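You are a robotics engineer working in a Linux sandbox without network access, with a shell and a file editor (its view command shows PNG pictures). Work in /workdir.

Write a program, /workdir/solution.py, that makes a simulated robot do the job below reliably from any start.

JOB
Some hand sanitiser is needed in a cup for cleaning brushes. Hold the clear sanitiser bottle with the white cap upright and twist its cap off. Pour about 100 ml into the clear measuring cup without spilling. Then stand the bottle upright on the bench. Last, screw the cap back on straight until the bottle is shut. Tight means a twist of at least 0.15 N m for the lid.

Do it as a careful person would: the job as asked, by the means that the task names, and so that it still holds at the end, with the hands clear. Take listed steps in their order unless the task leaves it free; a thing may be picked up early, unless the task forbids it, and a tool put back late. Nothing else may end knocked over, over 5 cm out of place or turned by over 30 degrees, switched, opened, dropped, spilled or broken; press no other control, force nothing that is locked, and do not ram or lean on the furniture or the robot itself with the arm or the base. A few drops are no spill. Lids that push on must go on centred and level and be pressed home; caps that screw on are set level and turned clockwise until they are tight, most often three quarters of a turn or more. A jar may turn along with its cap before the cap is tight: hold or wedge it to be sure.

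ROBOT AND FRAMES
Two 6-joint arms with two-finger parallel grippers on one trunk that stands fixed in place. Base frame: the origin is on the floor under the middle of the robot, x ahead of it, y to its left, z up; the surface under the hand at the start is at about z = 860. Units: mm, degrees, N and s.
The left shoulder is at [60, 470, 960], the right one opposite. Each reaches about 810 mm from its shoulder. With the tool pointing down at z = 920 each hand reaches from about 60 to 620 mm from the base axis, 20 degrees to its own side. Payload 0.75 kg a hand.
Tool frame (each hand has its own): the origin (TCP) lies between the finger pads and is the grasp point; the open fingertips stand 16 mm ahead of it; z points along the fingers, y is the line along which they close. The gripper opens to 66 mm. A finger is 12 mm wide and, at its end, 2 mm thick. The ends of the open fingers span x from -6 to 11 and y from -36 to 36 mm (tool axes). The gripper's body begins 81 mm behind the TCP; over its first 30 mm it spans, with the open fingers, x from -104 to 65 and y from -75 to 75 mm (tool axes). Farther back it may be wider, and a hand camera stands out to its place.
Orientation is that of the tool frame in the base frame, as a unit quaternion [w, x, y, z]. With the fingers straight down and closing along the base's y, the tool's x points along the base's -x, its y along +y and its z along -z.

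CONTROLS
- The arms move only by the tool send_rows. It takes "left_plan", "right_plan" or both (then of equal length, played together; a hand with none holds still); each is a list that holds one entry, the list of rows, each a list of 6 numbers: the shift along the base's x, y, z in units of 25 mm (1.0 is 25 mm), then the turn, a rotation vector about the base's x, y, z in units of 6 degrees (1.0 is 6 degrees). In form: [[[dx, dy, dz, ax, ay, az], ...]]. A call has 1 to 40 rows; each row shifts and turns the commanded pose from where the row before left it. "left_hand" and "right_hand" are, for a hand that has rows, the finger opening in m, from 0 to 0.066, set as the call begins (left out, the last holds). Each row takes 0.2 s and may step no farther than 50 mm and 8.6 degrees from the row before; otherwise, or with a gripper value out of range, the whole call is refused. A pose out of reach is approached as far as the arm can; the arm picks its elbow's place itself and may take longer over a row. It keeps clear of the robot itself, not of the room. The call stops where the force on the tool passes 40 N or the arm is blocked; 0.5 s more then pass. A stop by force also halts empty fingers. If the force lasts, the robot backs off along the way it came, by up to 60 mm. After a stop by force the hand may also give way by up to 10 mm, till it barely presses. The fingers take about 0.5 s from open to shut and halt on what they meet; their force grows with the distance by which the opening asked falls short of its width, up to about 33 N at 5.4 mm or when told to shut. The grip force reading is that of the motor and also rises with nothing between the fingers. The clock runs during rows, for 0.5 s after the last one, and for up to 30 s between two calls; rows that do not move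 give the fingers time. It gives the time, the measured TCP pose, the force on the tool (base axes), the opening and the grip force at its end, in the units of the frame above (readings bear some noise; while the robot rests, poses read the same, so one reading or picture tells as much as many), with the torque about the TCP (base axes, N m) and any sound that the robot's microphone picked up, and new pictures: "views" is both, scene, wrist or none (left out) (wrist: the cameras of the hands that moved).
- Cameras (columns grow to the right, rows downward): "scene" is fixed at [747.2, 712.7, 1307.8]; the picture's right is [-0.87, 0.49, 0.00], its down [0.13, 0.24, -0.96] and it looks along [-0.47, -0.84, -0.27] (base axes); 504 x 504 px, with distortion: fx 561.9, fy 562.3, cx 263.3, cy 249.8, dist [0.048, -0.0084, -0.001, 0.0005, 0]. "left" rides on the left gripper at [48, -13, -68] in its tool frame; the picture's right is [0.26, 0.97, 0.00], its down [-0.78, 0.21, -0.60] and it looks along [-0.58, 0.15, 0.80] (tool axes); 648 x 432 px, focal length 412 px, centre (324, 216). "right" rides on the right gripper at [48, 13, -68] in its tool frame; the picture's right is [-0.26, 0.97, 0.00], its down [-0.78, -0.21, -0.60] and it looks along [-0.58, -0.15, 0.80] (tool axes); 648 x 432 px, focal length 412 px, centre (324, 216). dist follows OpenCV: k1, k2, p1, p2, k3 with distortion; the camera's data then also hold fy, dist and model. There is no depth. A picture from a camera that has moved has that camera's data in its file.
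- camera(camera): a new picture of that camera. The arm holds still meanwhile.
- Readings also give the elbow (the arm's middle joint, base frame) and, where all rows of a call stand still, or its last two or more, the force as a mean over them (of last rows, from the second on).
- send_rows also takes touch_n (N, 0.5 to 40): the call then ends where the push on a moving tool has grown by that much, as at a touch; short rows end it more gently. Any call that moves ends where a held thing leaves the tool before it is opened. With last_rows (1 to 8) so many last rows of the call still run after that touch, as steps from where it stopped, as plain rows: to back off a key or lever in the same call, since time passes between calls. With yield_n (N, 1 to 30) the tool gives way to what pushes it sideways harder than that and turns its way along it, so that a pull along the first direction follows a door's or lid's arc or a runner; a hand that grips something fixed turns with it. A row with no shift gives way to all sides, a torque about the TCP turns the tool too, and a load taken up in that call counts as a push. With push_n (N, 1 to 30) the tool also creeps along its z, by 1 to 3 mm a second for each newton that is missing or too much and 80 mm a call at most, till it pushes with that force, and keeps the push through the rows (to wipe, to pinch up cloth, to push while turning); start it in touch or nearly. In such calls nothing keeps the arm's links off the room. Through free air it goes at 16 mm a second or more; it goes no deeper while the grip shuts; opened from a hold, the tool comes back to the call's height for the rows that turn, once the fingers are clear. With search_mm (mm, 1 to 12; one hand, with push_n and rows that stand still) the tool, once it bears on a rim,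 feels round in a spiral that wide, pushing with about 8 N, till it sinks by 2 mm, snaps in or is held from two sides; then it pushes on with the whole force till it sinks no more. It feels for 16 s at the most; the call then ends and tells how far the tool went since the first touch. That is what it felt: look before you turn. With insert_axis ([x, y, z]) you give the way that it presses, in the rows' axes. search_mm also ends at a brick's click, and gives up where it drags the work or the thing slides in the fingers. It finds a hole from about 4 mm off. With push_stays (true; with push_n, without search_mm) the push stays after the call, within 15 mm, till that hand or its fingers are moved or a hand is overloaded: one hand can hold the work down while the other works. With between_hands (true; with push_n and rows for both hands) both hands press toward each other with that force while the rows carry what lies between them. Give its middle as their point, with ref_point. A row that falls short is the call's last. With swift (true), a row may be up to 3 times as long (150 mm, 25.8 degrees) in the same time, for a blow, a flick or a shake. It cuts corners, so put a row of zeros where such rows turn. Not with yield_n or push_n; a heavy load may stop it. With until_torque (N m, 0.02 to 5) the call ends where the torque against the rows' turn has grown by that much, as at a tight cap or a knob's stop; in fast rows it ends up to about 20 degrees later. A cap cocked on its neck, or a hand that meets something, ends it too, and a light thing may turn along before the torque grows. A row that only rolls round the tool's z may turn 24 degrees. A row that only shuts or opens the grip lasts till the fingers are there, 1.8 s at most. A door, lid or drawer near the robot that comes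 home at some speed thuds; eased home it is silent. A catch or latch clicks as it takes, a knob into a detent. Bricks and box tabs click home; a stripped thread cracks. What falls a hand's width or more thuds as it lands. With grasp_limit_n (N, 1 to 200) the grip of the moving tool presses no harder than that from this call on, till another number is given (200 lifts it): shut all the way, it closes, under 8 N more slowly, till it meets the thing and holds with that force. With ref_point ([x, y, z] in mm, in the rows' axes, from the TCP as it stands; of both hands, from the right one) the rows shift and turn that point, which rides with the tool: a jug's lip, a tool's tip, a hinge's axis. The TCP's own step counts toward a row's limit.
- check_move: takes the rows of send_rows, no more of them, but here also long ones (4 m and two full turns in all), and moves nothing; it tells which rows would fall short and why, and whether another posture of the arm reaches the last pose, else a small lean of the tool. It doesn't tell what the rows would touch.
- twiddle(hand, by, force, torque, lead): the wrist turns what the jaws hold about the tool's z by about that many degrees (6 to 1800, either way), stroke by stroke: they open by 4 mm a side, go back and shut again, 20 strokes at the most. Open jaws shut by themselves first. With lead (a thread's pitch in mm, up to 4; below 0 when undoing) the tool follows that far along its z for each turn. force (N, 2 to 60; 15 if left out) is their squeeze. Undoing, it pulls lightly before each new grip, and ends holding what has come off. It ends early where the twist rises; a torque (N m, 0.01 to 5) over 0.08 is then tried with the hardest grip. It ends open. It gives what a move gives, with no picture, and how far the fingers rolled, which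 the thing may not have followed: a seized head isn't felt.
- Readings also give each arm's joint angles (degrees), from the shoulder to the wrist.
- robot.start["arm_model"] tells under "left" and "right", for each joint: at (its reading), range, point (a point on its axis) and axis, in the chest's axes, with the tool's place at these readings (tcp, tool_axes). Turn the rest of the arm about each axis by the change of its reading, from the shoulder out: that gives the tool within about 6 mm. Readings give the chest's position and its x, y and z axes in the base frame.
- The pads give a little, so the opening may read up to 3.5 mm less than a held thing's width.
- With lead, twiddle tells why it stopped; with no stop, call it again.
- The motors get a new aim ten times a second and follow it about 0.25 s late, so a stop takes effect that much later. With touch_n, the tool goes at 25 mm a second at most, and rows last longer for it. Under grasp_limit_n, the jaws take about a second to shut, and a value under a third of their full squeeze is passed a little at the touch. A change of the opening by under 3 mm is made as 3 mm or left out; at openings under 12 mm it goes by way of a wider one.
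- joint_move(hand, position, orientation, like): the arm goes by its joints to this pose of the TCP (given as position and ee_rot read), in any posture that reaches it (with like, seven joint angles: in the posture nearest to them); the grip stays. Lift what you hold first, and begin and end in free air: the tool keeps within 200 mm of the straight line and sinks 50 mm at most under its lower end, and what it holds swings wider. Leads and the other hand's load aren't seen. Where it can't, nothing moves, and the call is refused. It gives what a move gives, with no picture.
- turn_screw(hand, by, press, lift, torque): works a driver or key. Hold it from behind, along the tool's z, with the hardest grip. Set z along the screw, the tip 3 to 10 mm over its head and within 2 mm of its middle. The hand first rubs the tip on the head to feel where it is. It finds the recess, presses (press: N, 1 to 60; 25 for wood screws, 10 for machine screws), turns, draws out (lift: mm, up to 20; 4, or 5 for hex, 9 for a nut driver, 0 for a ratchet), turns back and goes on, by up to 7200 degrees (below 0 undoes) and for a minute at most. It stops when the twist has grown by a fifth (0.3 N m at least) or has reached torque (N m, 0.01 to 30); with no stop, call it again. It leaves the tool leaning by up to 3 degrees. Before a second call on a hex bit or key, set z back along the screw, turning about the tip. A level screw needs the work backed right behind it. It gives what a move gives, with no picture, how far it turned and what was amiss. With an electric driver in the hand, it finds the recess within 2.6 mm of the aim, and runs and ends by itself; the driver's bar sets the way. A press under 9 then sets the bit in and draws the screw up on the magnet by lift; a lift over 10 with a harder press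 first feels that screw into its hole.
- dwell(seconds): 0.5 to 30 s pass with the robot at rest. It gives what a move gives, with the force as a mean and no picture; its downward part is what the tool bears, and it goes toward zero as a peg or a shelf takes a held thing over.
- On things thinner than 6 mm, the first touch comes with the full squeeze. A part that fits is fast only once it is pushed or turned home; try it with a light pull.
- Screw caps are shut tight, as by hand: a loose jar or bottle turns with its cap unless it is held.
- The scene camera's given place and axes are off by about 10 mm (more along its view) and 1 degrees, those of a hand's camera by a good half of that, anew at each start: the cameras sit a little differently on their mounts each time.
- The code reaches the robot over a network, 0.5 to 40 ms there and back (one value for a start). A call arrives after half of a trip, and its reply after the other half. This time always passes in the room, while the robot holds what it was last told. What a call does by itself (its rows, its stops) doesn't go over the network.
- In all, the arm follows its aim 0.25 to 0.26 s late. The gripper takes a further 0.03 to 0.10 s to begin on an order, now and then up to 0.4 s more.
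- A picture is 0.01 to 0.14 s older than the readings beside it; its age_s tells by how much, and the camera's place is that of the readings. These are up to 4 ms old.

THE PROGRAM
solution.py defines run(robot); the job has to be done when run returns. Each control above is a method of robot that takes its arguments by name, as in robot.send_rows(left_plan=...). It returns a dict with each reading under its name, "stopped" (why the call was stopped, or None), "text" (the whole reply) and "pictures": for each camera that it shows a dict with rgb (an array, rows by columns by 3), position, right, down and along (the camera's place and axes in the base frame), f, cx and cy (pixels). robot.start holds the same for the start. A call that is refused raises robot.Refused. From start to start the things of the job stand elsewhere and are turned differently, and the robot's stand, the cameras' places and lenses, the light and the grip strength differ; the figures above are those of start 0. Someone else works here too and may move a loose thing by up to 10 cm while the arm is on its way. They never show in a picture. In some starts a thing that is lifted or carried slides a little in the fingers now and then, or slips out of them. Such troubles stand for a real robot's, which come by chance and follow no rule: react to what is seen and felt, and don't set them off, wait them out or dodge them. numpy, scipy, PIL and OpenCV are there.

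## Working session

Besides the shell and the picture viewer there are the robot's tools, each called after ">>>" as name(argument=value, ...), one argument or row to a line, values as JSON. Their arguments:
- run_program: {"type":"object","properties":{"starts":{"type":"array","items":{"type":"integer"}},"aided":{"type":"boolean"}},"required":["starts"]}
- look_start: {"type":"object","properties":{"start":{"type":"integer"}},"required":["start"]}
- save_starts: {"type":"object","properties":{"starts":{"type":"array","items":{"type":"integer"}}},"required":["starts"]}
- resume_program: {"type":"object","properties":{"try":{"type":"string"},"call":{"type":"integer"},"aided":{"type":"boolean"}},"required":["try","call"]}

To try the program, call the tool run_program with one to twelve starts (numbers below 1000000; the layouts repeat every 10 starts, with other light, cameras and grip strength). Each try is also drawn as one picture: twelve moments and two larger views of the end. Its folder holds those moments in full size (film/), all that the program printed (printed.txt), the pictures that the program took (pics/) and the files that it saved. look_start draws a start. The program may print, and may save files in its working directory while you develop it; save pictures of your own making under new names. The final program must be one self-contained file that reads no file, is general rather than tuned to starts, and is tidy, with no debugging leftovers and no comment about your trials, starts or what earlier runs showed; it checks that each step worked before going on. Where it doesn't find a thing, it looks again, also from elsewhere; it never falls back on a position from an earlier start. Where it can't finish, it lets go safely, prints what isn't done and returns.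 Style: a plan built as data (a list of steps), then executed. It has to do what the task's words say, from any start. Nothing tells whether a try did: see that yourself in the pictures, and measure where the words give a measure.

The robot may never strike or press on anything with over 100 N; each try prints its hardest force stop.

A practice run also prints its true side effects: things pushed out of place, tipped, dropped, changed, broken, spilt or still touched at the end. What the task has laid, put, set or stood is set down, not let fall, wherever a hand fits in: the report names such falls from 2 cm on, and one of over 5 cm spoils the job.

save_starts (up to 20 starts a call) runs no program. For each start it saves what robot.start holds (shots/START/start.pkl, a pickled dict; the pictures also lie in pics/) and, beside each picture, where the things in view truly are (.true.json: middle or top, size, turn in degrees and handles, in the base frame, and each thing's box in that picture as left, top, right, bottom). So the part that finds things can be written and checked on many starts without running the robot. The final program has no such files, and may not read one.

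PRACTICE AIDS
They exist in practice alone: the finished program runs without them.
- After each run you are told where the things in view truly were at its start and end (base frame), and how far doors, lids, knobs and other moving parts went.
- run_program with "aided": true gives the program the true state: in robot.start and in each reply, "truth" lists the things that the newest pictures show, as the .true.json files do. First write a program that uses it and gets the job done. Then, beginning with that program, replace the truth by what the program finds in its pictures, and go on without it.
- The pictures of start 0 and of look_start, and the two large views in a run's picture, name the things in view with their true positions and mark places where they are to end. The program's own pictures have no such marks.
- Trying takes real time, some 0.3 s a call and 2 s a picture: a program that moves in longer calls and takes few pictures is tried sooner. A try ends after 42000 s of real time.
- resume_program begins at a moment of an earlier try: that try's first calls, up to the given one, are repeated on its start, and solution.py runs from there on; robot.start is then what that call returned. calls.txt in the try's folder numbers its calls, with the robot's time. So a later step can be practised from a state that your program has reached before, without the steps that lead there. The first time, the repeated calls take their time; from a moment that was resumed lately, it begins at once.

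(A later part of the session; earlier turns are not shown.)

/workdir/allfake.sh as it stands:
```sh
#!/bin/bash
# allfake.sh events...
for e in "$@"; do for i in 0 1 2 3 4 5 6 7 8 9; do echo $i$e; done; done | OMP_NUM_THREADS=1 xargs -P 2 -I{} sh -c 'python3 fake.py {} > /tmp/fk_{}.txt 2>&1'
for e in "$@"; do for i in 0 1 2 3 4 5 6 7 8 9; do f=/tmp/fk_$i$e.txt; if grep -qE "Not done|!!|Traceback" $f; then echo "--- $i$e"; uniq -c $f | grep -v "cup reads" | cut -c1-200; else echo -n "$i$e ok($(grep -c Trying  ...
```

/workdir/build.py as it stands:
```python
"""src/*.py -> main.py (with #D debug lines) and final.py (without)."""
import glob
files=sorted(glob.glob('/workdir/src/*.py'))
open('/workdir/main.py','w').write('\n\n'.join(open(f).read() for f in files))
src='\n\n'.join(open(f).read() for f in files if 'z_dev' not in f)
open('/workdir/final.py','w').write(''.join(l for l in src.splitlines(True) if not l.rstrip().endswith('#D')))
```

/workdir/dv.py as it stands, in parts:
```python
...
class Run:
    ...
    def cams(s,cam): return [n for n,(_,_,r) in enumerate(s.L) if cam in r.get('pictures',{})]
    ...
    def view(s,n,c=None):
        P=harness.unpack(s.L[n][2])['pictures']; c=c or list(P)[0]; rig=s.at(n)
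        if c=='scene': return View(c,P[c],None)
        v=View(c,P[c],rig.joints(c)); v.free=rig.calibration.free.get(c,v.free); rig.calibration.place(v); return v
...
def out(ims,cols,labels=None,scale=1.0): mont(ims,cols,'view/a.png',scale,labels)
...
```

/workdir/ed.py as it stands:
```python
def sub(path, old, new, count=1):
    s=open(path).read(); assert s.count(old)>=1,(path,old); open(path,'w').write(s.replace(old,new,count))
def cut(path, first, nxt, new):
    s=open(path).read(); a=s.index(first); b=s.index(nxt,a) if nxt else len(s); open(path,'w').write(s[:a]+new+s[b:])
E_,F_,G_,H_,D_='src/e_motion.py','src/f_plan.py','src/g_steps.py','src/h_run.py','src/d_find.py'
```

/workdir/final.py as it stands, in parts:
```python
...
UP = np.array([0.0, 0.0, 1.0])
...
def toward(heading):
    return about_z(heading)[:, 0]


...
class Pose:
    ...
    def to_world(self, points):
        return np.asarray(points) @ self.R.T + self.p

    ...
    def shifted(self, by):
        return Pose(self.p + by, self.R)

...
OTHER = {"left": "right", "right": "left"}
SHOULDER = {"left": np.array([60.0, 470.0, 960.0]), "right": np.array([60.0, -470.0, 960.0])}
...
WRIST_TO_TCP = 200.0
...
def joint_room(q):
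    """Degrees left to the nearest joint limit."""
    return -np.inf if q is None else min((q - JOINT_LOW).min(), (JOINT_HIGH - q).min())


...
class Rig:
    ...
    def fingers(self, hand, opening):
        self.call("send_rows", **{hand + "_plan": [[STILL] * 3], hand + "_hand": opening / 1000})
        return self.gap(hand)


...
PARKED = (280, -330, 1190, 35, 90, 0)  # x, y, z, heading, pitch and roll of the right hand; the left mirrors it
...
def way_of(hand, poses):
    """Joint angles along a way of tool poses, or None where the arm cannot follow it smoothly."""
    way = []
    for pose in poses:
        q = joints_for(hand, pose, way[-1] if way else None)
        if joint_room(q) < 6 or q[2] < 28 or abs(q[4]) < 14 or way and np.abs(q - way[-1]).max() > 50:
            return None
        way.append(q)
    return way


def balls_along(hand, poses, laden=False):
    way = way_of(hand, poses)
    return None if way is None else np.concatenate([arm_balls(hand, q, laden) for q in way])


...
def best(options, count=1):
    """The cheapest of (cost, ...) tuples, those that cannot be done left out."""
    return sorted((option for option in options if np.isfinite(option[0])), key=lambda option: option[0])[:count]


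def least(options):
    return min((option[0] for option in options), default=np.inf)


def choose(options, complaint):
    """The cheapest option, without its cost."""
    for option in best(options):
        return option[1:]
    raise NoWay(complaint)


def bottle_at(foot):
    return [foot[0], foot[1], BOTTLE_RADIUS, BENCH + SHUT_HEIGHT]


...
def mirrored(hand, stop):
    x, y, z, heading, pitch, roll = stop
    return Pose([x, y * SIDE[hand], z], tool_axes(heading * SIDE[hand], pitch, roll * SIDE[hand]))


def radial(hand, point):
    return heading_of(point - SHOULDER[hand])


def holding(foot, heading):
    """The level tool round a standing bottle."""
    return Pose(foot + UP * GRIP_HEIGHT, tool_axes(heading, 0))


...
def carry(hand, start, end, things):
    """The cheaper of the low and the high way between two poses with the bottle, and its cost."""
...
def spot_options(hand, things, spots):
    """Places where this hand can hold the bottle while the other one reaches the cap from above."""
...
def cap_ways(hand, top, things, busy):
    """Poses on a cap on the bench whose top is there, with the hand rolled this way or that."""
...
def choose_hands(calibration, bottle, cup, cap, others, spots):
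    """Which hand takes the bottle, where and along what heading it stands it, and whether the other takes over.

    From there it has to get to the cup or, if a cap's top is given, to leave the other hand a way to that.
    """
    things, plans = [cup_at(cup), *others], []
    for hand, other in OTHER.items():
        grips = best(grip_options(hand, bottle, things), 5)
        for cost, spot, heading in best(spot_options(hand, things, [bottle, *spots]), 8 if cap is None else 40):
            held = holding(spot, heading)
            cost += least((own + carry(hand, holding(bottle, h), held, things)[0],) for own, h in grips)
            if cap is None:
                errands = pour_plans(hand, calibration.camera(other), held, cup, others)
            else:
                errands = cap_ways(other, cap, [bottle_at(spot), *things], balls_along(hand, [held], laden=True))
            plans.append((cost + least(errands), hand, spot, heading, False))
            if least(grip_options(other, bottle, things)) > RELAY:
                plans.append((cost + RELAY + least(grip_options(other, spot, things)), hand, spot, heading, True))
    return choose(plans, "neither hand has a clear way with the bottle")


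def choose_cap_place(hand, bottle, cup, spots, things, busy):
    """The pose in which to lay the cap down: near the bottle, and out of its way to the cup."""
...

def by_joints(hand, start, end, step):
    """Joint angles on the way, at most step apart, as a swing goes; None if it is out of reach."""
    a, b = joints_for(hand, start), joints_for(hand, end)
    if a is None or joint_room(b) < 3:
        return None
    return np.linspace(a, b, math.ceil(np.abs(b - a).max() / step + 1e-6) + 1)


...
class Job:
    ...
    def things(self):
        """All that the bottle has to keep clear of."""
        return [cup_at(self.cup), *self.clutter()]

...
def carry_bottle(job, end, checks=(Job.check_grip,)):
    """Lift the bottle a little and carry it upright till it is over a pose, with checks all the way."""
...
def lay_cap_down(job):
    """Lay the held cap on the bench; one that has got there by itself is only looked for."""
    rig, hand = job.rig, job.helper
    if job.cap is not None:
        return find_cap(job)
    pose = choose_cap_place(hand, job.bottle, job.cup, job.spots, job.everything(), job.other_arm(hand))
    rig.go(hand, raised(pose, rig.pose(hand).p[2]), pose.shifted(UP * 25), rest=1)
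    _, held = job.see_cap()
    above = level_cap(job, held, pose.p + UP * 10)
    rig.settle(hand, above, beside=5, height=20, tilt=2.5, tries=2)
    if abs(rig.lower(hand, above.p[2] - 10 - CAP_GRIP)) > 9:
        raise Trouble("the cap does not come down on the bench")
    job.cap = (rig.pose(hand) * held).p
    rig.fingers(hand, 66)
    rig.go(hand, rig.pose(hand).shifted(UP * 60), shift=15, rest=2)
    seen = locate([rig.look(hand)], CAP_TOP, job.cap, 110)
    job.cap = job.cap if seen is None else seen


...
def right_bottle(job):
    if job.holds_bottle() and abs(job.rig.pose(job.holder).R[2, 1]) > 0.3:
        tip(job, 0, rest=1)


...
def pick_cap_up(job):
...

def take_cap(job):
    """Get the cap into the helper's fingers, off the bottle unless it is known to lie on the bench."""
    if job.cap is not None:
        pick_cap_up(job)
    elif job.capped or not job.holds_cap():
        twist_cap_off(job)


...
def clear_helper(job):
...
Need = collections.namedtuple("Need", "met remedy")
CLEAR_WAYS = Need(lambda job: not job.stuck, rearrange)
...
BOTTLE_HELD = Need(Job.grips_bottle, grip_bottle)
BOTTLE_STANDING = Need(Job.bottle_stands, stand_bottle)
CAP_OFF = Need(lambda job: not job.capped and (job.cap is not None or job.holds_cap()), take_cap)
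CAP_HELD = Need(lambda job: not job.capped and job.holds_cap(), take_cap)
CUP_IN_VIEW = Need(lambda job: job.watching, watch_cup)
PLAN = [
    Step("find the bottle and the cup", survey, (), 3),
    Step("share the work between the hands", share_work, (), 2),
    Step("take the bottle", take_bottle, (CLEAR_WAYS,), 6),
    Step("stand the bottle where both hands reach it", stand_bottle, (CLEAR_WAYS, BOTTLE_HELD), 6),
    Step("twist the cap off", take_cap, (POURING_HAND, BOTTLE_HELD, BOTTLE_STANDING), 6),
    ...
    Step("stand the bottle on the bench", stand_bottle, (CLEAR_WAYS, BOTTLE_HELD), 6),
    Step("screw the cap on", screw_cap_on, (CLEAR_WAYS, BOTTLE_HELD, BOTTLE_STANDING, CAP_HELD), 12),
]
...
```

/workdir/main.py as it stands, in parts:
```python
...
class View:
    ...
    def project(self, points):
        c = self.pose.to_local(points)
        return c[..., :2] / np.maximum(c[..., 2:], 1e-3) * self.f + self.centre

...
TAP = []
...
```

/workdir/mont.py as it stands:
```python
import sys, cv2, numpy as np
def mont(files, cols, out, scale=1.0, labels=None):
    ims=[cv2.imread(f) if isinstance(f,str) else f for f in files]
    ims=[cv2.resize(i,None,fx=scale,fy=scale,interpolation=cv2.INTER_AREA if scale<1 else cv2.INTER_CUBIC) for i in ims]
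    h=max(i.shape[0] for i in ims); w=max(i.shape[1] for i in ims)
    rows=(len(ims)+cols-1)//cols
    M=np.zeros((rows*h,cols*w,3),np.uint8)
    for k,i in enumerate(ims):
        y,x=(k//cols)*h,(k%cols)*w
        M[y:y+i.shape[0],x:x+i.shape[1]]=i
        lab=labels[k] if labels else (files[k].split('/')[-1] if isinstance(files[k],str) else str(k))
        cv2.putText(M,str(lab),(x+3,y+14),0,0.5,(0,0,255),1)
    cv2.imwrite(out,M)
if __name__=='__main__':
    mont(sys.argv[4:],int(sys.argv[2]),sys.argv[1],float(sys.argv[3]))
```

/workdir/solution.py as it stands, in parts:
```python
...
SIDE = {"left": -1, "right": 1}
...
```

```bash
cd /workdir && cat > e2.py <<'EOF'
from ed import *
sub(F_, '''        if joint_room(q) < 6 or q[2] < 28 or abs(q[4]) < 14 or way and np.abs(q - way[-1]).max() > 50:
            return None
''', '''        over_shoulder = math.dist(pose.to_world(-UP * WRIST_TO_TCP)[:2], SHOULDER[hand][:2]) < 60
        if joint_room(q) < 6 or q[2] < 28 or abs(q[4]) < 14 or over_shoulder or way and abs(q - way[-1]).max() > 50:
            return None
''')
sub(F_, "[bottle, *spots]), 8 if cap is None else 40):", "[bottle, *spots]), 8):")
sub(F_, "    From there it has to get to the cup or, if a cap's top is given, to leave the other hand a way to that.",
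 "    From there it has to get to the cup or, if a cap's top is given, the other hand has to reach that.")
sub(F_, "errands = cap_ways(other, cap, [bottle_at(spot), *things], balls_along(hand, [held], laden=True))",
 "errands = cap_ways(other, cap, things, balls_along(hand, [mirrored(hand, PARKED)]))")
sub(F_, '''def by_joints(''', '''def choose_aside(hand, start, cap, spots, things):
    """A pose to carry the bottle to, so that the other hand has a way to the cap on the bench."""
    options = []
    for spot in spots:
        pose = holding(spot, radial(hand, spot))
        cost, (_, over, _) = carry(hand, start, pose, things)
        if np.isfinite(cost):
            options.append((cost + least(cap_ways(OTHER[hand], cap, things, balls_along(hand, [over], True))), pose))
    return choose(options, "the bottle cannot make way for the cap")[0]


def by_joints(''')
sub(G_, "choose_cap_place(hand, job.bottle, job.cup,", "choose_cap_place(hand, job.spot, job.cup,")
sub(G_, '''def take_cap(job):''', '''def cap_in_reach(job):
    """Whether the bottle, held on its spot, leaves the helper a way to a cap that lies on the bench."""
    busy = balls_along(job.holder, [holding(job.spot, job.heading)], laden=True)
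    return job.cap is None or np.isfinite(least(cap_ways(job.helper, job.cap, job.things(), busy)))


def move_cap(job):
    """Hold the bottle aside and lay the cap down farther from its spot."""
    right_bottle(job)
    carry_bottle(job, choose_aside(job.holder, job.rig.pose(job.holder), job.cap, job.spots, job.things()))
    pick_cap_up(job)
    clear_helper(job)


def take_cap(job):''')
sub(H_, "CAP_HELD = Need(", "CAP_IN_REACH = Need(cap_in_reach, move_cap)\nCAP_HELD = Need(")
sub(H_, "(CLEAR_WAYS, BOTTLE_HELD, BOTTLE_STANDING, CAP_HELD), 12)", "(CLEAR_WAYS, BOTTLE_HELD, CAP_IN_REACH, BOTTLE_STANDING, CAP_HELD), 12)")
EOF
python3 e2.py && python3 build.py && awk 'length>120' final.py; time ./allfake.sh "" f g 2>&1 | tail -80; cat /tmp/fk_[0-9].txt /tmp/fk_[0-9]g.txt | grep cpu | cut -c1-200
```

```text
0 ok(0) 1 ok(0) 2 ok(0) 3 ok(0) 4 ok(0) 5 ok(0) 6 ok(0) 7 ok(0) 8 ok(0) 9 ok(0) 
0f ok(1) 1f ok(1) 2f ok(1) --- 3f
      1 3f: Trying to lay the cap down: the cap is not where it was.
      1 Trying to screw the cap on: the bottle cannot make way for the cap.
     11 Trying to screw the cap on: neither hand has a clear way with the bottle.
      1 Not done: screw the cap on.
      1 3 t 284 calls 244 pics 76 cpu 35 vol 97 on False screw 280 [360. 130. 860.] {'things': 2, 'arms': 22, 'bench': -5, 'bottle': -28}
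4f ok(1) 5f ok(1) 6f ok(1) 7f ok(1) 8f ok(1) 9f ok(1) 
0g ok(3) 1g ok(3) 2g ok(3) --- 3g
      1 3g: Trying to screw the cap on: the cap is not seen in the fingers.
      1 Trying to screw the cap on: the cap is not where it was.
      1 Trying to screw the cap on: the bottle cannot make way for the cap.
      9 Trying to screw the cap on: neither hand has a clear way with the bottle.
      1 Not done: screw the cap on.
      1 3 t 293 calls 252 pics 82 cpu 28 vol 97 on False screw 280 [360. 130. 860.] {'things': 2, 'arms': 22, 'bench': -5, 'bottle': -28}
4g ok(3) 5g ok(3) 6g ok(3) 7g ok(3) 8g ok(3) 9g ok(3) 
0 t 214 calls 207 pics 84 cpu 12 vol 96 on True screw -2 [299.9  70.  860. ] {'things': 2, 'arms': 21, 'bench': -5, 'bottle': -28}
1 t 215 calls 211 pics 86 cpu 10 vol 97 on True screw -2 [330. 100. 860.] {'things': 2, 'arms': 21, 'bench': -5, 'bottle': -28}
2 t 212 calls 208 pics 84 cpu 11 vol 97 on True screw -2 [330. 100. 860.] {'things': 2, 'arms': 21, 'bench': -5, 'bottle': -28}
3 t 210 calls 202 pics 81 cpu 13 vol 97 on True screw -2 [360. 130. 860.] {'things': 2, 'arms': 21, 'bench': -5, 'bottle': -28}
4 t 194 calls 183 pics 73 cpu 10 vol 97 on True screw -2 [ 360. -110.  860.] {'things': 1, 'arms': 21, 'bench': -5, 'bottle': -28}
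5 t 210 calls 203 pics 81 cpu 16 vol 97 on True screw -2 [300.  70. 860.] {'things': 2, 'arms': 21, 'bench': -5, 'bottle': -28}
6 t 219 calls 216 pics 89 cpu 9 vol 96 on True screw -2 [300. -80. 860.] {'things': 2, 'arms': 21, 'bench': -5, 'bottle': -28}
7 t 215 calls 208 pics 84 cpu 12 vol 97 on True screw -2 [300.  70. 860.] {'things': 2, 'arms': 21, 'bench': -5, 'bottle': -28}
8 t 217 calls 212 pics 87 cpu 8 vol 97 on True screw -2 [299.9 -80.  860. ] {'things': 2, 'arms': 21, 'bench': -5, 'bottle': -28}
9 t 209 calls 205 pics 83 cpu 10 vol 97 on True screw -2 [270. -50. 860.] {'things': 2, 'arms': 21, 'bench': -5, 'bottle': -28}
0 t 340 calls 309 pics 113 cpu 17 vol 96 on True screw -2 [299.9  70.  860. ] {'things': 2, 'arms': 21, 'bench': -5, 'bottle': -28}
1 t 339 calls 313 pics 115 cpu 15 vol 97 on True screw -2 [330.   99.9 860. ] {'things': 2, 'arms': 21, 'bench': -5, 'bottle': -28}
2 t 334 calls 310 pics 113 cpu 16 vol 97 on True screw -2 [330.   99.9 860. ] {'things': 2, 'arms': 21, 'bench': -5, 'bottle': -28}
3 t 293 calls 252 pics 82 cpu 28 vol 97 on False screw 280 [360. 130. 860.] {'things': 2, 'arms': 22, 'bench': -5, 'bottle': -28}
4 t 317 calls 285 pics 102 cpu 19 vol 97 on True screw -2 [ 360. -110.  860.] {'things': 1, 'arms': 21, 'bench': -5, 'bottle': -28}
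5 t 333 calls 305 pics 110 cpu 18 vol 97 on True screw -2 [300.   69.9 860. ] {'things': 2, 'arms': 21, 'bench': -5, 'bottle': -28}
6 t 342 calls 318 pics 118 cpu 14 vol 96 on True screw -2 [300.  -79.9 860. ] {'things': 2, 'arms': 21, 'bench': -5, 'bottle': -28}
7 t 337 calls 310 pics 113 cpu 21 vol 97 on True screw -2 [300.   69.9 860. ] {'things': 2, 'arms': 21, 'bench': -5, 'bottle': -28}
8 t 340 calls 314 pics 116 cpu 14 vol 97 on True screw -2 [299.9 -80.  860. ] {'things': 2, 'arms': 21, 'bench': -5, 'bottle': -28}
9 t 331 calls 307 pics 112 cpu 15 vol 97 on True screw -2 [270.  -49.9 860. ] {'things': 2, 'arms': 21, 'bench': -5, 'bottle': -28}
real	3m57.702s
user	7m40.125s
sys	0m1.754s
```

```bash
cd /workdir && cp final.py bak/final_015.py && cat > dev_solution.py <<'EOF'
import sys,os
sys.path.insert(0,'/workdir')
import harness,main
import numpy as np
START=int(os.getcwd().split('start')[-1])
def after(index,fault):
    step=main.PLAN[index]; left=[fault]
    def action(job):
        step.action(job)
        if left: print('FAULT after',step.name); left.pop()(job)
    main.PLAN[index]=step._replace(action=action)
def drop_cap(job):
    rig,h=job.rig,job.helper
    way=-main.toward(main.radial(h,job.bottle)); rig.go(h,rig.pose(h).shifted(way*85),rest=1); rig.fingers(h,66); rig.fingers(h,0)
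def stuck(job): job.stuck=True
def relay(job):
    hand=main.OTHER[job.holder]
    _,spot,heading=main.best(main.spot_options(hand,job.things(),job.spots))[0]
    job.holder,job.helper,job.spot,job.heading,job.relay=hand,main.OTHER[hand],spot,heading,True
def faults():
    if START==28: after(4,drop_cap)
    if START==27: after(5,stuck)
    if START==25: after(1,relay)
def go(tap):
    if os.path.exists('/workdir/FAULTS'): faults()
    main.TAP.append(tap); main.run(tap)
def run(robot): harness.run(robot,go)
EOF
touch FAULTS; cp dev_solution.py solution.py
```

```text
(no output)
```

>>> run_program(
  starts=[23,25,27,28],
)

```text
start 23: the program ran to its end; ended at 253 s after 234 calls; force stops 0; side effects: none; picture: runs/016_start23/film.png
truly, at the start (base frame, mm): sanitiser bottle middle [350.0, -19.0, 949.0], turned -78.0 degrees; mixing cup middle [310.0, 263.0, 908.0], turned 20.0 degrees; pouring bench top [700.0, 150.0, 860.0], turned -90.0 degrees; lid middle [350.0, -19.0, 1033.0], turned -78.0 degrees; mixing cup middle [518.0, 420.0, 908.0], turned 90.0 degrees; cat figure middle [646.0, -469.0, 934.0], turned -104.0 degrees; sponge middle [580.0, -610.0, 876.0]
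truly, at the end (base frame, mm): sanitiser bottle middle [365.0, 137.0, 949.0], turned -72.0 degrees; mixing cup middle [310.0, 263.0, 908.0], turned 20.0 degrees; pouring bench top [700.0, 150.0, 860.0], turned -90.0 degrees; lid middle [365.0, 137.0, 1033.0], turned -28.0 degrees; mixing cup middle [518.0, 420.0, 908.0], turned 90.0 degrees; mixing cup middle [458.0, 540.0, 908.0], turned 90.0 degrees
truly, parts that move: pouring bench b one drawer slides from 0 (shut) to 400 (open) mm: 0 at the start, 0 to 0 on the way, 0 at the end; pouring bench b two drawer slides from 0 (shut) to 400 (open) mm: 0 at the start, 0 to 0 on the way, 0 at the end; pouring bench a one drawer slides from 0 (shut) to 400 (open) mm: 0 at the start, 0 to 0 on the way, 0 at the end

start 25: the program ran to its end; ended at 291 s after 236 calls; force stops 0; side effects: none; picture: runs/016_start25/film.png
truly, at the start (base frame, mm): sanitiser bottle middle [362.0, -104.0, 949.0], turned 109.0 degrees; mixing cup middle [391.0, 157.0, 908.0], turned -154.0 degrees; pouring bench top [650.0, 100.0, 860.0], turned -90.0 degrees; lid middle [362.0, -104.0, 1033.0], turned 109.0 degrees; mixing cup middle [434.0, 370.0, 908.0], turned 90.0 degrees
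truly, at the end (base frame, mm): sanitiser bottle middle [273.0, 128.0, 949.0], turned 129.0 degrees; mixing cup middle [391.0, 157.0, 908.0], turned -154.0 degrees; pouring bench top [650.0, 100.0, 860.0], turned -90.0 degrees; lid middle [273.0, 128.0, 1034.0], turned 93.0 degrees; mixing cup middle [434.0, 370.0, 908.0], turned 90.0 degrees; mixing cup middle [374.0, 490.0, 908.0], turned 90.0 degrees
truly, parts that move: turntable dial turns from 0 (shut) to 120 (open) degrees: 0 at the start, 0 to 0 on the way, 0 at the end; pouring bench b one drawer slides from 0 (shut) to 400 (open) mm: 0 at the start, 0 to 0 on the way, 0 at the end; pouring turntable plate turns from 0 (shut) to 360 (open) degrees: -0 at the start, -0 to -0 on the way, -0 at the end

start 27: the program ran to its end; ended at 289 s after 244 calls; force stops 0; side effects: none; picture: runs/016_start27/film.png
truly, at the start (base frame, mm): sanitiser bottle middle [552.0, -94.0, 949.0], turned -135.0 degrees; mixing cup middle [443.0, -57.0, 908.0], turned 36.0 degrees; pouring bench top [700.0, 150.0, 860.0], turned -90.0 degrees; lid middle [552.0, -94.0, 1033.0], turned -135.0 degrees
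truly, at the end (base frame, mm): sanitiser bottle middle [292.0, 76.0, 949.0], turned -150.0 degrees; mixing cup middle [443.0, -57.0, 908.0], turned 36.0 degrees; lid middle [292.0, 76.0, 1034.0], turned -100.0 degrees
truly, parts that move: turntable dial turns from 0 (shut) to 120 (open) degrees: 0 at the start, 0 to 0 on the way, 0 at the end; pouring turntable plate turns from 0 (shut) to 360 (open) degrees: -0 at the start, -0 to -0 on the way, -0 at the end; pouring bench b one drawer slides from 0 (shut) to 400 (open) mm: 0 at the start, 0 to 0 on the way, 0 at the end; pouring bench b two drawer slides from 0 (shut) to 400 (open) mm: 0 at the start, 0 to 0 on the way, 0 at the end

start 28: the program ran to its end; ended at 206 s after 138 calls; force stops 0; side effects: none; picture: runs/016_start28/film.png
truly, at the start (base frame, mm): sanitiser bottle middle [417.0, 29.0, 949.0], turned 51.0 degrees; mixing cup middle [481.0, 225.0, 908.0], turned 2.0 degrees; pouring bench top [700.0, 150.0, 860.0], turned -90.0 degrees; lid middle [417.0, 29.0, 1033.0], turned 51.0 degrees; cat figure middle [646.0, -469.0, 934.0], turned -104.0 degrees; sponge middle [580.0, -610.0, 876.0]
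truly, at the end (base frame, mm): sanitiser bottle middle [299.0, -78.0, 949.0], turned 35.0 degrees; mixing cup middle [481.0, 225.0, 908.0], turned 2.0 degrees; pouring bench top [700.0, 150.0, 860.0], turned -90.0 degrees
truly, parts that move: pouring bench b one drawer slides from 0 (shut) to 400 (open) mm: 0 at the start, 0 to 0 on the way, 0 at the end; pouring turntable plate turns from 0 (shut) to 360 (open) degrees: -0 at the start, -0 to -0 on the way, -0 at the end; turntable dial turns from 0 (shut) to 120 (open) degrees: 0 at the start, 0 to 0 on the way, 0 at the end; pouring bench c one drawer slides from 0 (shut) to 400 (open) mm: 0 at the start, 0 to 0 on the way, 0 at the end
```

```bash
cd /workdir && cp final.py solution.py; rm -f FAULTS; for s in 23 25 27 28; do echo "=== $s"; grep -vE " level | dose .*None|STEP" runs/015_start$s/out.txt | cut -c1-170 | grep -E "Trying|FAULT|hands|pour|dose|still|reads|done|stopped|Traceback|Error|seat|real|thud|heard" ; done
```

```text
=== 23
=== 25
=== 27
=== 28grep: runs/015_start23/out.txt: No such file or directory
grep: runs/015_start25/out.txt: No such file or directory
grep: runs/015_start27/out.txt: No such file or directory
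grep: runs/015_start28/out.txt: No such file or directory
```

```bash
cd /workdir; cmp final.py solution.py && echo "solution.py = final.py"; ls FAULTS 2>&1; for s in 23 25 27 28; do echo "=== $s"; grep -vE " level | dose .*None|STEP" runs/016_start$s/out.txt | cut -c1-170 | grep -E "Trying|FAULT|hands|pour|dose|still|reads|done|stopped|Traceback|Error|seat|real|thud|heard" ; done
```

```text
solution.py = final.py
ls: cannot access 'FAULTS': No such file or directory
=== 23
18 t23 hands right [360. 130. 860.] 63.43494882292201 False
78 t109 pour 55.470925189068424 1 [ 176.3  364.3 1012.1] [ 23.6 -29.1 -92.7]
Trying to pour 100 ml: the bottle has slid in the fingers.
138 t148 dose 86.8 86.9 6 0.0 [  6.7  -4.7 140.5]
140 t149 dose 87.6 87.5 17 4.1 [  6.4  -4.5 140.1]
142 t150 dose 88.2 88.2 26 8.2 [  6.3  -4.2 140.1]
144 t151 dose 88.7 88.9 39 8.9 [  3.8  -4.8 138.7]
146 t152 dose 89.0 88.9 47 11.3 [  5.8  -4.3 142.9]
148 t153 dose 89.4 89.3 57 9.4 [  6.5  -4.6 141.3]
150 t154 dose 89.8 89.9 62 10.3 [  6.   -4.6 140.2]
152 t155 dose 90.1 90.1 74 7.1 [  6.   -4.6 139.6]
154 t156 dose 90.1 90.0 74 9.9 [  5.2  -4.1 141.7]
156 t157 dose 90.7 90.4 72 4.0 [  5.1  -3.5 142.7]
158 t158 dose 91.5 91.9 83 0.5 [  7.2  -4.5 136.5]
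160 t159 dose 91.9 92.0 91 6.3 [  4.8  -5.  135. ]
162 t160 dose 92.1 91.8 95 7.7 [  6.9  -4.7 137.6]
164 t163 still 103.49005484267146
212 t220 seat [-1.9  3.  13.1]
Trying to screw the cap on: the cap does not sink onto the neck.
221 t229 seat [0.1 0.1 3.4]
   [222 send_rows t=236.7] stopped in row 34 (left hand): the torque grew by the amount asked; the commanded pose is now the measured one
   [223 send_rows t=237.7] stopped in row 3 (left hand): the torque grew by the amount asked; the commanded pose is now the measured one
The cup reads 103 ml of the 100 wanted.
All steps are done.
real 3201 s cpu 29 s calls 234
=== 25
18 t24 hands left [270. -50. 860.] -68.00887008282287 False
FAULT after share the work between the hands
68 t91 hands right [274.4 128.2 860. ] 70.27782440975972 False
105 t159 pour 85.94643398947196 -1 [ 297.8  286.4 1004. ] [ 17.1 -33.3 -92.7]
155 t193 dose 85.5 85.5 6 0.0 [-12.4   1.  138.5]
157 t194 dose 86.3 86.3 17 3.7 [-12.4   0.5 137.7]
159 t195 dose 86.8 87.0 30 8.7 [-11.    0.5 139.3]
161 t196 dose 87.2 86.9 38 10.4 [-12.6   1.9 140.2]
163 t197 dose 87.7 87.9 49 9.0 [-12.7   1.5 138.3]
165 t198 dose 88.1 87.9 59 10.4 [-12.8   1.4 138.4]
167 t199 dose 88.4 88.6 76 10.1 [-13.1   1.4 137.4]
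169 t200 dose 88.0 88.1 67 14.1 [-11.8   0.7 140.3]
171 t201 dose 88.8 88.7 79 0.6 [-11.4   1.9 139.1]
173 t202 dose 89.1 89.1 79 7.4 [-12.5   1.4 138.6]
175 t203 dose 89.8 90.0 90 2.9 [-10.7   0.7 135.2]
177 t204 dose 90.1 89.9 83 7.4 [-10.6   1.1 138.4]
179 t205 dose 90.9 90.9 100 0.0 [-12.3   1.6 135.8]
181 t208 still 105.2561715932847
223 t266 seat [-0.4  0.2  2.7]
   [224 send_rows t=274.3] stopped in row 35 (left hand): the torque grew by the amount asked; the commanded pose is now the measured one
   [225 send_rows t=275.3] stopped in row 3 (left hand): the torque grew by the amount asked; the commanded pose is now the measured one
The cup reads 105 ml of the 100 wanted.
All steps are done.
real 3485 s cpu 41 s calls 236
=== 27
18 t24 hands right [300.  70. 860.] 66.03751102542182 False
FAULT after lay the cap down
92 t136 hands right [296.9  71.1 860. ] 66.35621748633494 False
109 t168 pour 54.78991258273757 -1 [455.2  93.9 991.9] [ -8.9 -36.4 -92.7]
164 t201 dose 88.1 88.2 11 0.0 [ -9.6   3.5 138.8]
166 t202 dose 88.9 88.6 19 6.5 [ -8.2   3.3 138.5]
168 t203 dose 89.5 89.6 33 7.3 [ -7.6   1.2 137. ]
170 t204 dose 89.7 89.6 41 12.4 [-10.4   4.2 139.2]
172 t205 dose 90.1 90.6 51 9.8 [ -9.3   3.  136.7]
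174 t206 dose 90.5 90.3 62 9.8 [ -8.2   2.7 137.9]
176 t207 dose 90.4 90.3 62 11.7 [ -7.3   2.2 139.4]
178 t208 dose 90.9 90.9 69 4.7 [ -9.8   3.3 136.6]
180 t209 dose 91.3 91.3 67 5.9 [ -7.9   3.1 133.8]
182 t210 dose 92.1 91.9 72 1.2 [ -8.1   3.2 136.9]
184 t211 dose 92.8 93.1 81 3.5 [ -8.9   1.9 137. ]
186 t212 dose 93.1 92.9 95 6.5 [ -6.9   2.3 137.9]
188 t215 still 96.46502464549789
231 t265 seat [0.  1.5 2.9]
   [232 send_rows t=272.4] stopped in row 34 (left hand): the torque grew by the amount asked; the commanded pose is now the measured one
   [233 send_rows t=273.6] stopped in row 3 (left hand): the torque grew by the amount asked; the commanded pose is now the measured one
The cup reads 96 ml of the 100 wanted.
All steps are done.
real 3402 s cpu 45 s calls 244
=== 28
18 t23 hands left [300. -80. 860.] -66.4252937980874 False
FAULT after twist the cap off
   [73 send_rows t=100.5] heard: thud, thud
Trying to lay the cap down: the cap is not where it was.
Trying to lay the cap down: it is not to be seen near (233, -190).
Trying to lay the cap down: it is not to be seen near (233, -190).
Trying to lay the cap down: it is not to be seen near (233, -190).
Trying to lay the cap down: it is not to be seen near (233, -190).
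The cup reads 0 ml of the 100 wanted.
Not done: lay the cap down; pour 100 ml; stand the bottle on the bench; screw the cap on.
real 1500 s cpu 36 s calls 138
```

View /workdir/runs/016_start28/film.png

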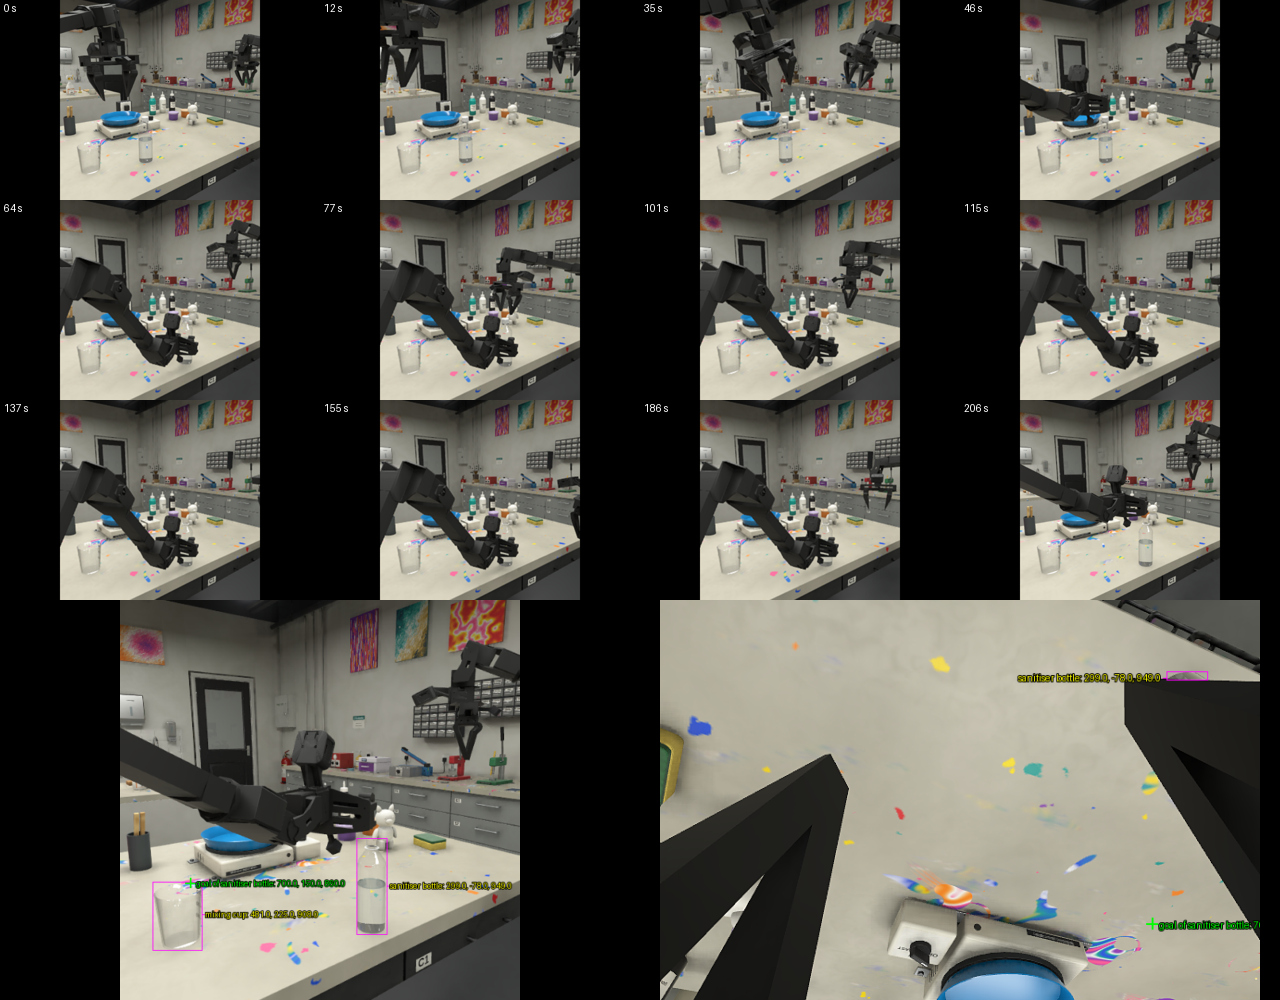

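```bash
cd /workdir && cat > t51.py <<'EOF'
from dv import *
R=Run('016_start28'); ns=[n for n in R.cams('right') if n>68][:9]
ims=[];lab=[]
for n in ns:
    v=R.view(n); im=v.rgb[:,:,::-1].copy(); x,y=v.project(np.array([255,-150,868.])); cv2.circle(im,(int(x),int(y)),16,(0,0,255),1); ims.append(im); lab.append(str(n))
out(ims,3,lab,0.8)
EOF
python3 t51.py; cat runs/016_start28/out.txt | cut -c1-200 | sed -n 1,40p
```

```text
0 t0 STEP find the bottle and the cup
18 t23 cal [-0.1 -0.4 -0.1 -1.6 -2.4 -3.7 -2.4 -2.6 20.7  0.4  0.3  0.2 -0.4  0.  -0.2 -0.7  0.7 -5.3 -3.1  1.9  8.8  0.6 -0.1  0. ] [ 0.   0.  -2.7]
18 t23 locate ['SHUT_BOTTLE'] 0.68 [420.4  24.1 859.1] [-59.6  24.1  -0.9]
18 t23 locate ['CUP'] 0.60 [487.4 218.4 861.3] [  7.4 218.4   1.3]
18 t23 STEP share the work between the hands
18 t23 hands left [300. -80. 860.] -66.4252937980874 False
18 t23 STEP take the bottle
25 t42 locate ['SHUT_BOTTLE'] 0.86 [423.3  20.7 856.9] [ 2.9 -3.4 -3.1]
29 t49 locate ['CAP_FROM_BELOW'] 0.83 [420.2  24.  861. ] [-3.1  3.3  1. ]
31 t51 locate ['CAP_FROM_BELOW'] 0.83 [420.2  23.8 860.9] [ 0.  -0.2  0.9]
32 t53 settle left [ 0.6  0.1  1.4 -0.1 -0.2  0.2]
34 t54 held 0.78 [99.9 -0.1 -0.4  0.8]
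34 t54 STEP stand the bottle where both hands reach it
35 t54 held 0.80 [99.8  0.1 -0.4  0.6]
37 t56 held 0.79 [100.   -0.3  -0.2   0.6]
39 t57 held 0.79 [99.9 -0.1 -0.1  0.8]
41 t59 held 0.80 [99.9 -0.3 -0.3  0.8]
43 t61 held 0.80 [100.    0.1  -0.3   0.5]
45 t62 held 0.79 [99.9  0.  -0.7  0.7]
46 t64 settle left [-0.3  0.1  0.8 -0.2 -0.2  0. ]
47 t65 lower left 14.7 10.6 -> 0.6 lag 4.1 [-3.9, 6.3, 7.4]
48 t66 lower left 4.1 0.1 -> 0.5 lag 8.1 [-1.7, 4.7, 9.5]
50 t67 held 0.79 [99.3  1.   0.   0.6]
52 t69 locate ['RING_FROM_BELOW'] 0.79 [301.1 -79.6 859.5] [ 0.4 -0.3 -0.5]
53 t70 settle left [-1.5  0.2 -1.1 -0.2 -0.3 -0.3]
55 t71 held 0.78 [103.7  -0.6   0.2   0.1]
56 t72 lower left 5.1 0.4 -> 1.2 lag 4.7 [-2.9, 6.0, 6.6]
57 t73 STEP twist the cap off
58 t73 held 0.80 [103.6  -0.5   0.1   0.4]
62 t78 locate ['CAP_TOP'] 0.87 [ 303.8  -80.  1041.3] [2.9 0.6 0.3]
63 t81 settle right [ 0.8  1.   7.2  1.1 -0.5  0.2]
64 t82 settle right [-1.5 -1.  -3.5 -0.6  0.5 -0.1]
65 t82 settle right [ 0.3  2.1  2.5  0.2 -0.3  0.2]
66 t84 settle right [ 0.3 -1.1 -4.4 -0.4  0.2 -0.1]
67 t84 unsettled right [ 1.  -0.4  1.4  0.  -0.1 -0.3]
70 t96 lifted 25.38021290142592
FAULT after twist the cap off
   [73 send_rows t=100.5] heard: thud, thud
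74 t102 STEP lay the cap down
78 t110 locate ['CAP_TOP'] 0.41 [ 303.5  -76.2 1039.8] [ 2.6  4.5 -1.2]
```

View /workdir/view/a.png

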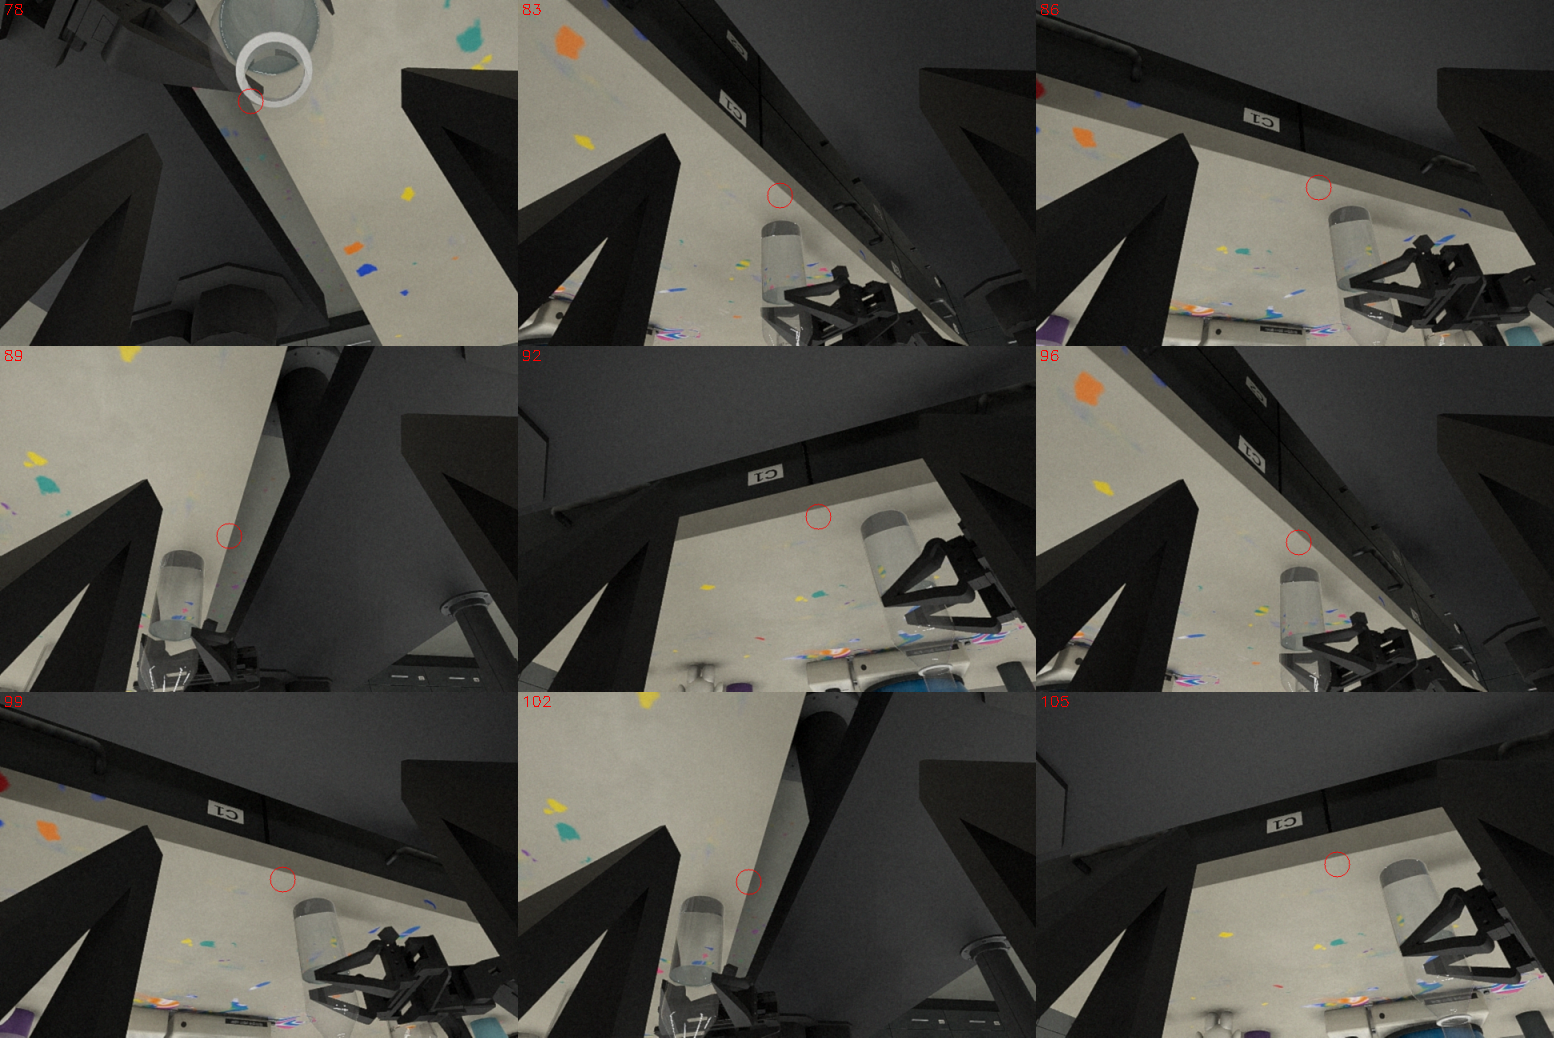

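```bash
cd /workdir && python3 - <<'EOF'
from ed import *
sub('dev_solution.py', "way=-main.toward(main.radial(h,job.bottle)); rig.go(h,rig.pose(h).shifted(way*85),rest=1)", "way=np.array([45,-75*main.SIDE[h],0.]); rig.go(h,rig.pose(h).shifted(way),rest=1)")
sub('dev_solution.py', "    if START==27: after(5,stuck)\n    if START==25: after(1,relay)\n", "    if START==24: after(4,drop_cap)\n    if START==29: after(4,drop_cap)\n")
EOF
touch FAULTS; cp dev_solution.py solution.py; sed -n 12,26p dev_solution.py
```

```text
def drop_cap(job):
    rig,h=job.rig,job.helper
    way=np.array([45,-75*main.SIDE[h],0.]); rig.go(h,rig.pose(h).shifted(way),rest=1); rig.fingers(h,66); rig.fingers(h,0)
def stuck(job): job.stuck=True
def relay(job):
    hand=main.OTHER[job.holder]
    _,spot,heading=main.best(main.spot_options(hand,job.things(),job.spots))[0]
    job.holder,job.helper,job.spot,job.heading,job.relay=hand,main.OTHER[hand],spot,heading,True
def faults():
    if START==28: after(4,drop_cap)
    if START==24: after(4,drop_cap)
    if START==29: after(4,drop_cap)
def go(tap):
    if os.path.exists('/workdir/FAULTS'): faults()
    main.TAP.append(tap); main.run(tap)
```

>>> run_program(
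  starts=[24,28,29],
)

```text
start 24: the program ran to its end; ended at 322 s after 257 calls; force stops 0; side effects: none; picture: runs/017_start24/film.png
truly, at the start (base frame, mm): sanitiser bottle middle [369.0, -111.0, 949.0], turned 83.0 degrees; mixing cup middle [524.0, -2.0, 908.0], turned -13.0 degrees; pouring bench top [650.0, 100.0, 860.0], turned -90.0 degrees; lid middle [369.0, -111.0, 1033.0], turned 83.0 degrees
truly, at the end (base frame, mm): sanitiser bottle middle [301.0, -21.0, 949.0], turned 82.0 degrees; mixing cup middle [524.0, -2.0, 908.0], turned -13.0 degrees; pouring bench top [650.0, 100.0, 860.0], turned -90.0 degrees; mixing cup middle [540.0, 398.0, 908.0], turned 90.0 degrees; lid middle [428.0, -150.0, 868.0], turned 45.0 degrees; mixing cup middle [600.0, 278.0, 908.0], turned 90.0 degrees
truly, parts that move: turntable dial turns from 0 (shut) to 120 (open) degrees: 0 at the start, 0 to 0 on the way, 0 at the end; pouring turntable plate turns from 0 (shut) to 360 (open) degrees: -0 at the start, -0 to -0 on the way, -0 at the end; pouring bench b one drawer slides from 0 (shut) to 400 (open) mm: 0 at the start, 0 to 0 on the way, 0 at the end

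start 28: the program ran to its end; ended at 251 s after 220 calls; force stops 0; side effects: none; picture: runs/017_start28/film.png
truly, at the start (base frame, mm): sanitiser bottle middle [417.0, 29.0, 949.0], turned 51.0 degrees; mixing cup middle [481.0, 225.0, 908.0], turned 2.0 degrees; pouring bench top [700.0, 150.0, 860.0], turned -90.0 degrees; lid middle [417.0, 29.0, 1033.0], turned 51.0 degrees; cat figure middle [646.0, -469.0, 934.0], turned -104.0 degrees; sponge middle [580.0, -610.0, 876.0]
truly, at the end (base frame, mm): sanitiser bottle middle [297.0, -72.0, 949.0], turned 31.0 degrees; mixing cup middle [481.0, 225.0, 908.0], turned 2.0 degrees; pouring bench top [700.0, 150.0, 860.0], turned -90.0 degrees; lid middle [297.0, -72.0, 1034.0], turned 137.0 degrees
truly, parts that move: pouring bench b one drawer slides from 0 (shut) to 400 (open) mm: 0 at the start, 0 to 0 on the way, 0 at the end; pouring turntable plate turns from 0 (shut) to 360 (open) degrees: -0 at the start, -0 to -0 on the way, -0 at the end; turntable dial turns from 0 (shut) to 120 (open) degrees: 0 at the start, 0 to 0 on the way, 0 at the end; pouring bench c one drawer slides from 0 (shut) to 400 (open) mm: 0 at the start, 0 to 0 on the way, 0 at the end

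start 29: the program ran to its end; ended at 277 s after 155 calls; force stops 0; side effects: none; picture: runs/017_start29/film.png
truly, at the start (base frame, mm): sanitiser bottle middle [388.0, -99.0, 949.0], turned -83.0 degrees; mixing cup middle [430.0, 154.0, 908.0], turned 111.0 degrees; pouring bench top [650.0, 100.0, 860.0], turned -90.0 degrees; lid middle [388.0, -99.0, 1033.0], turned -83.0 degrees; mixing cup middle [490.0, 370.0, 908.0], turned 90.0 degrees
truly, at the end (base frame, mm): sanitiser bottle middle [294.0, 69.0, 949.0], turned -65.0 degrees; mixing cup middle [430.0, 154.0, 908.0], turned 111.0 degrees; pouring bench top [650.0, 100.0, 860.0], turned -90.0 degrees; mixing cup middle [490.0, 370.0, 908.0], turned 90.0 degrees; lid middle [338.0, 143.0, 868.0], turned -105.0 degrees
truly, parts that move: turntable dial turns from 0 (shut) to 120 (open) degrees: 0 at the start, 0 to 0 on the way, 0 at the end; pouring bench b one drawer slides from 0 (shut) to 400 (open) mm: 0 at the start, 0 to 0 on the way, 0 at the end; pouring turntable plate turns from 0 (shut) to 360 (open) degrees: -0 at the start, -0 to -0 on the way, -0 at the end
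```

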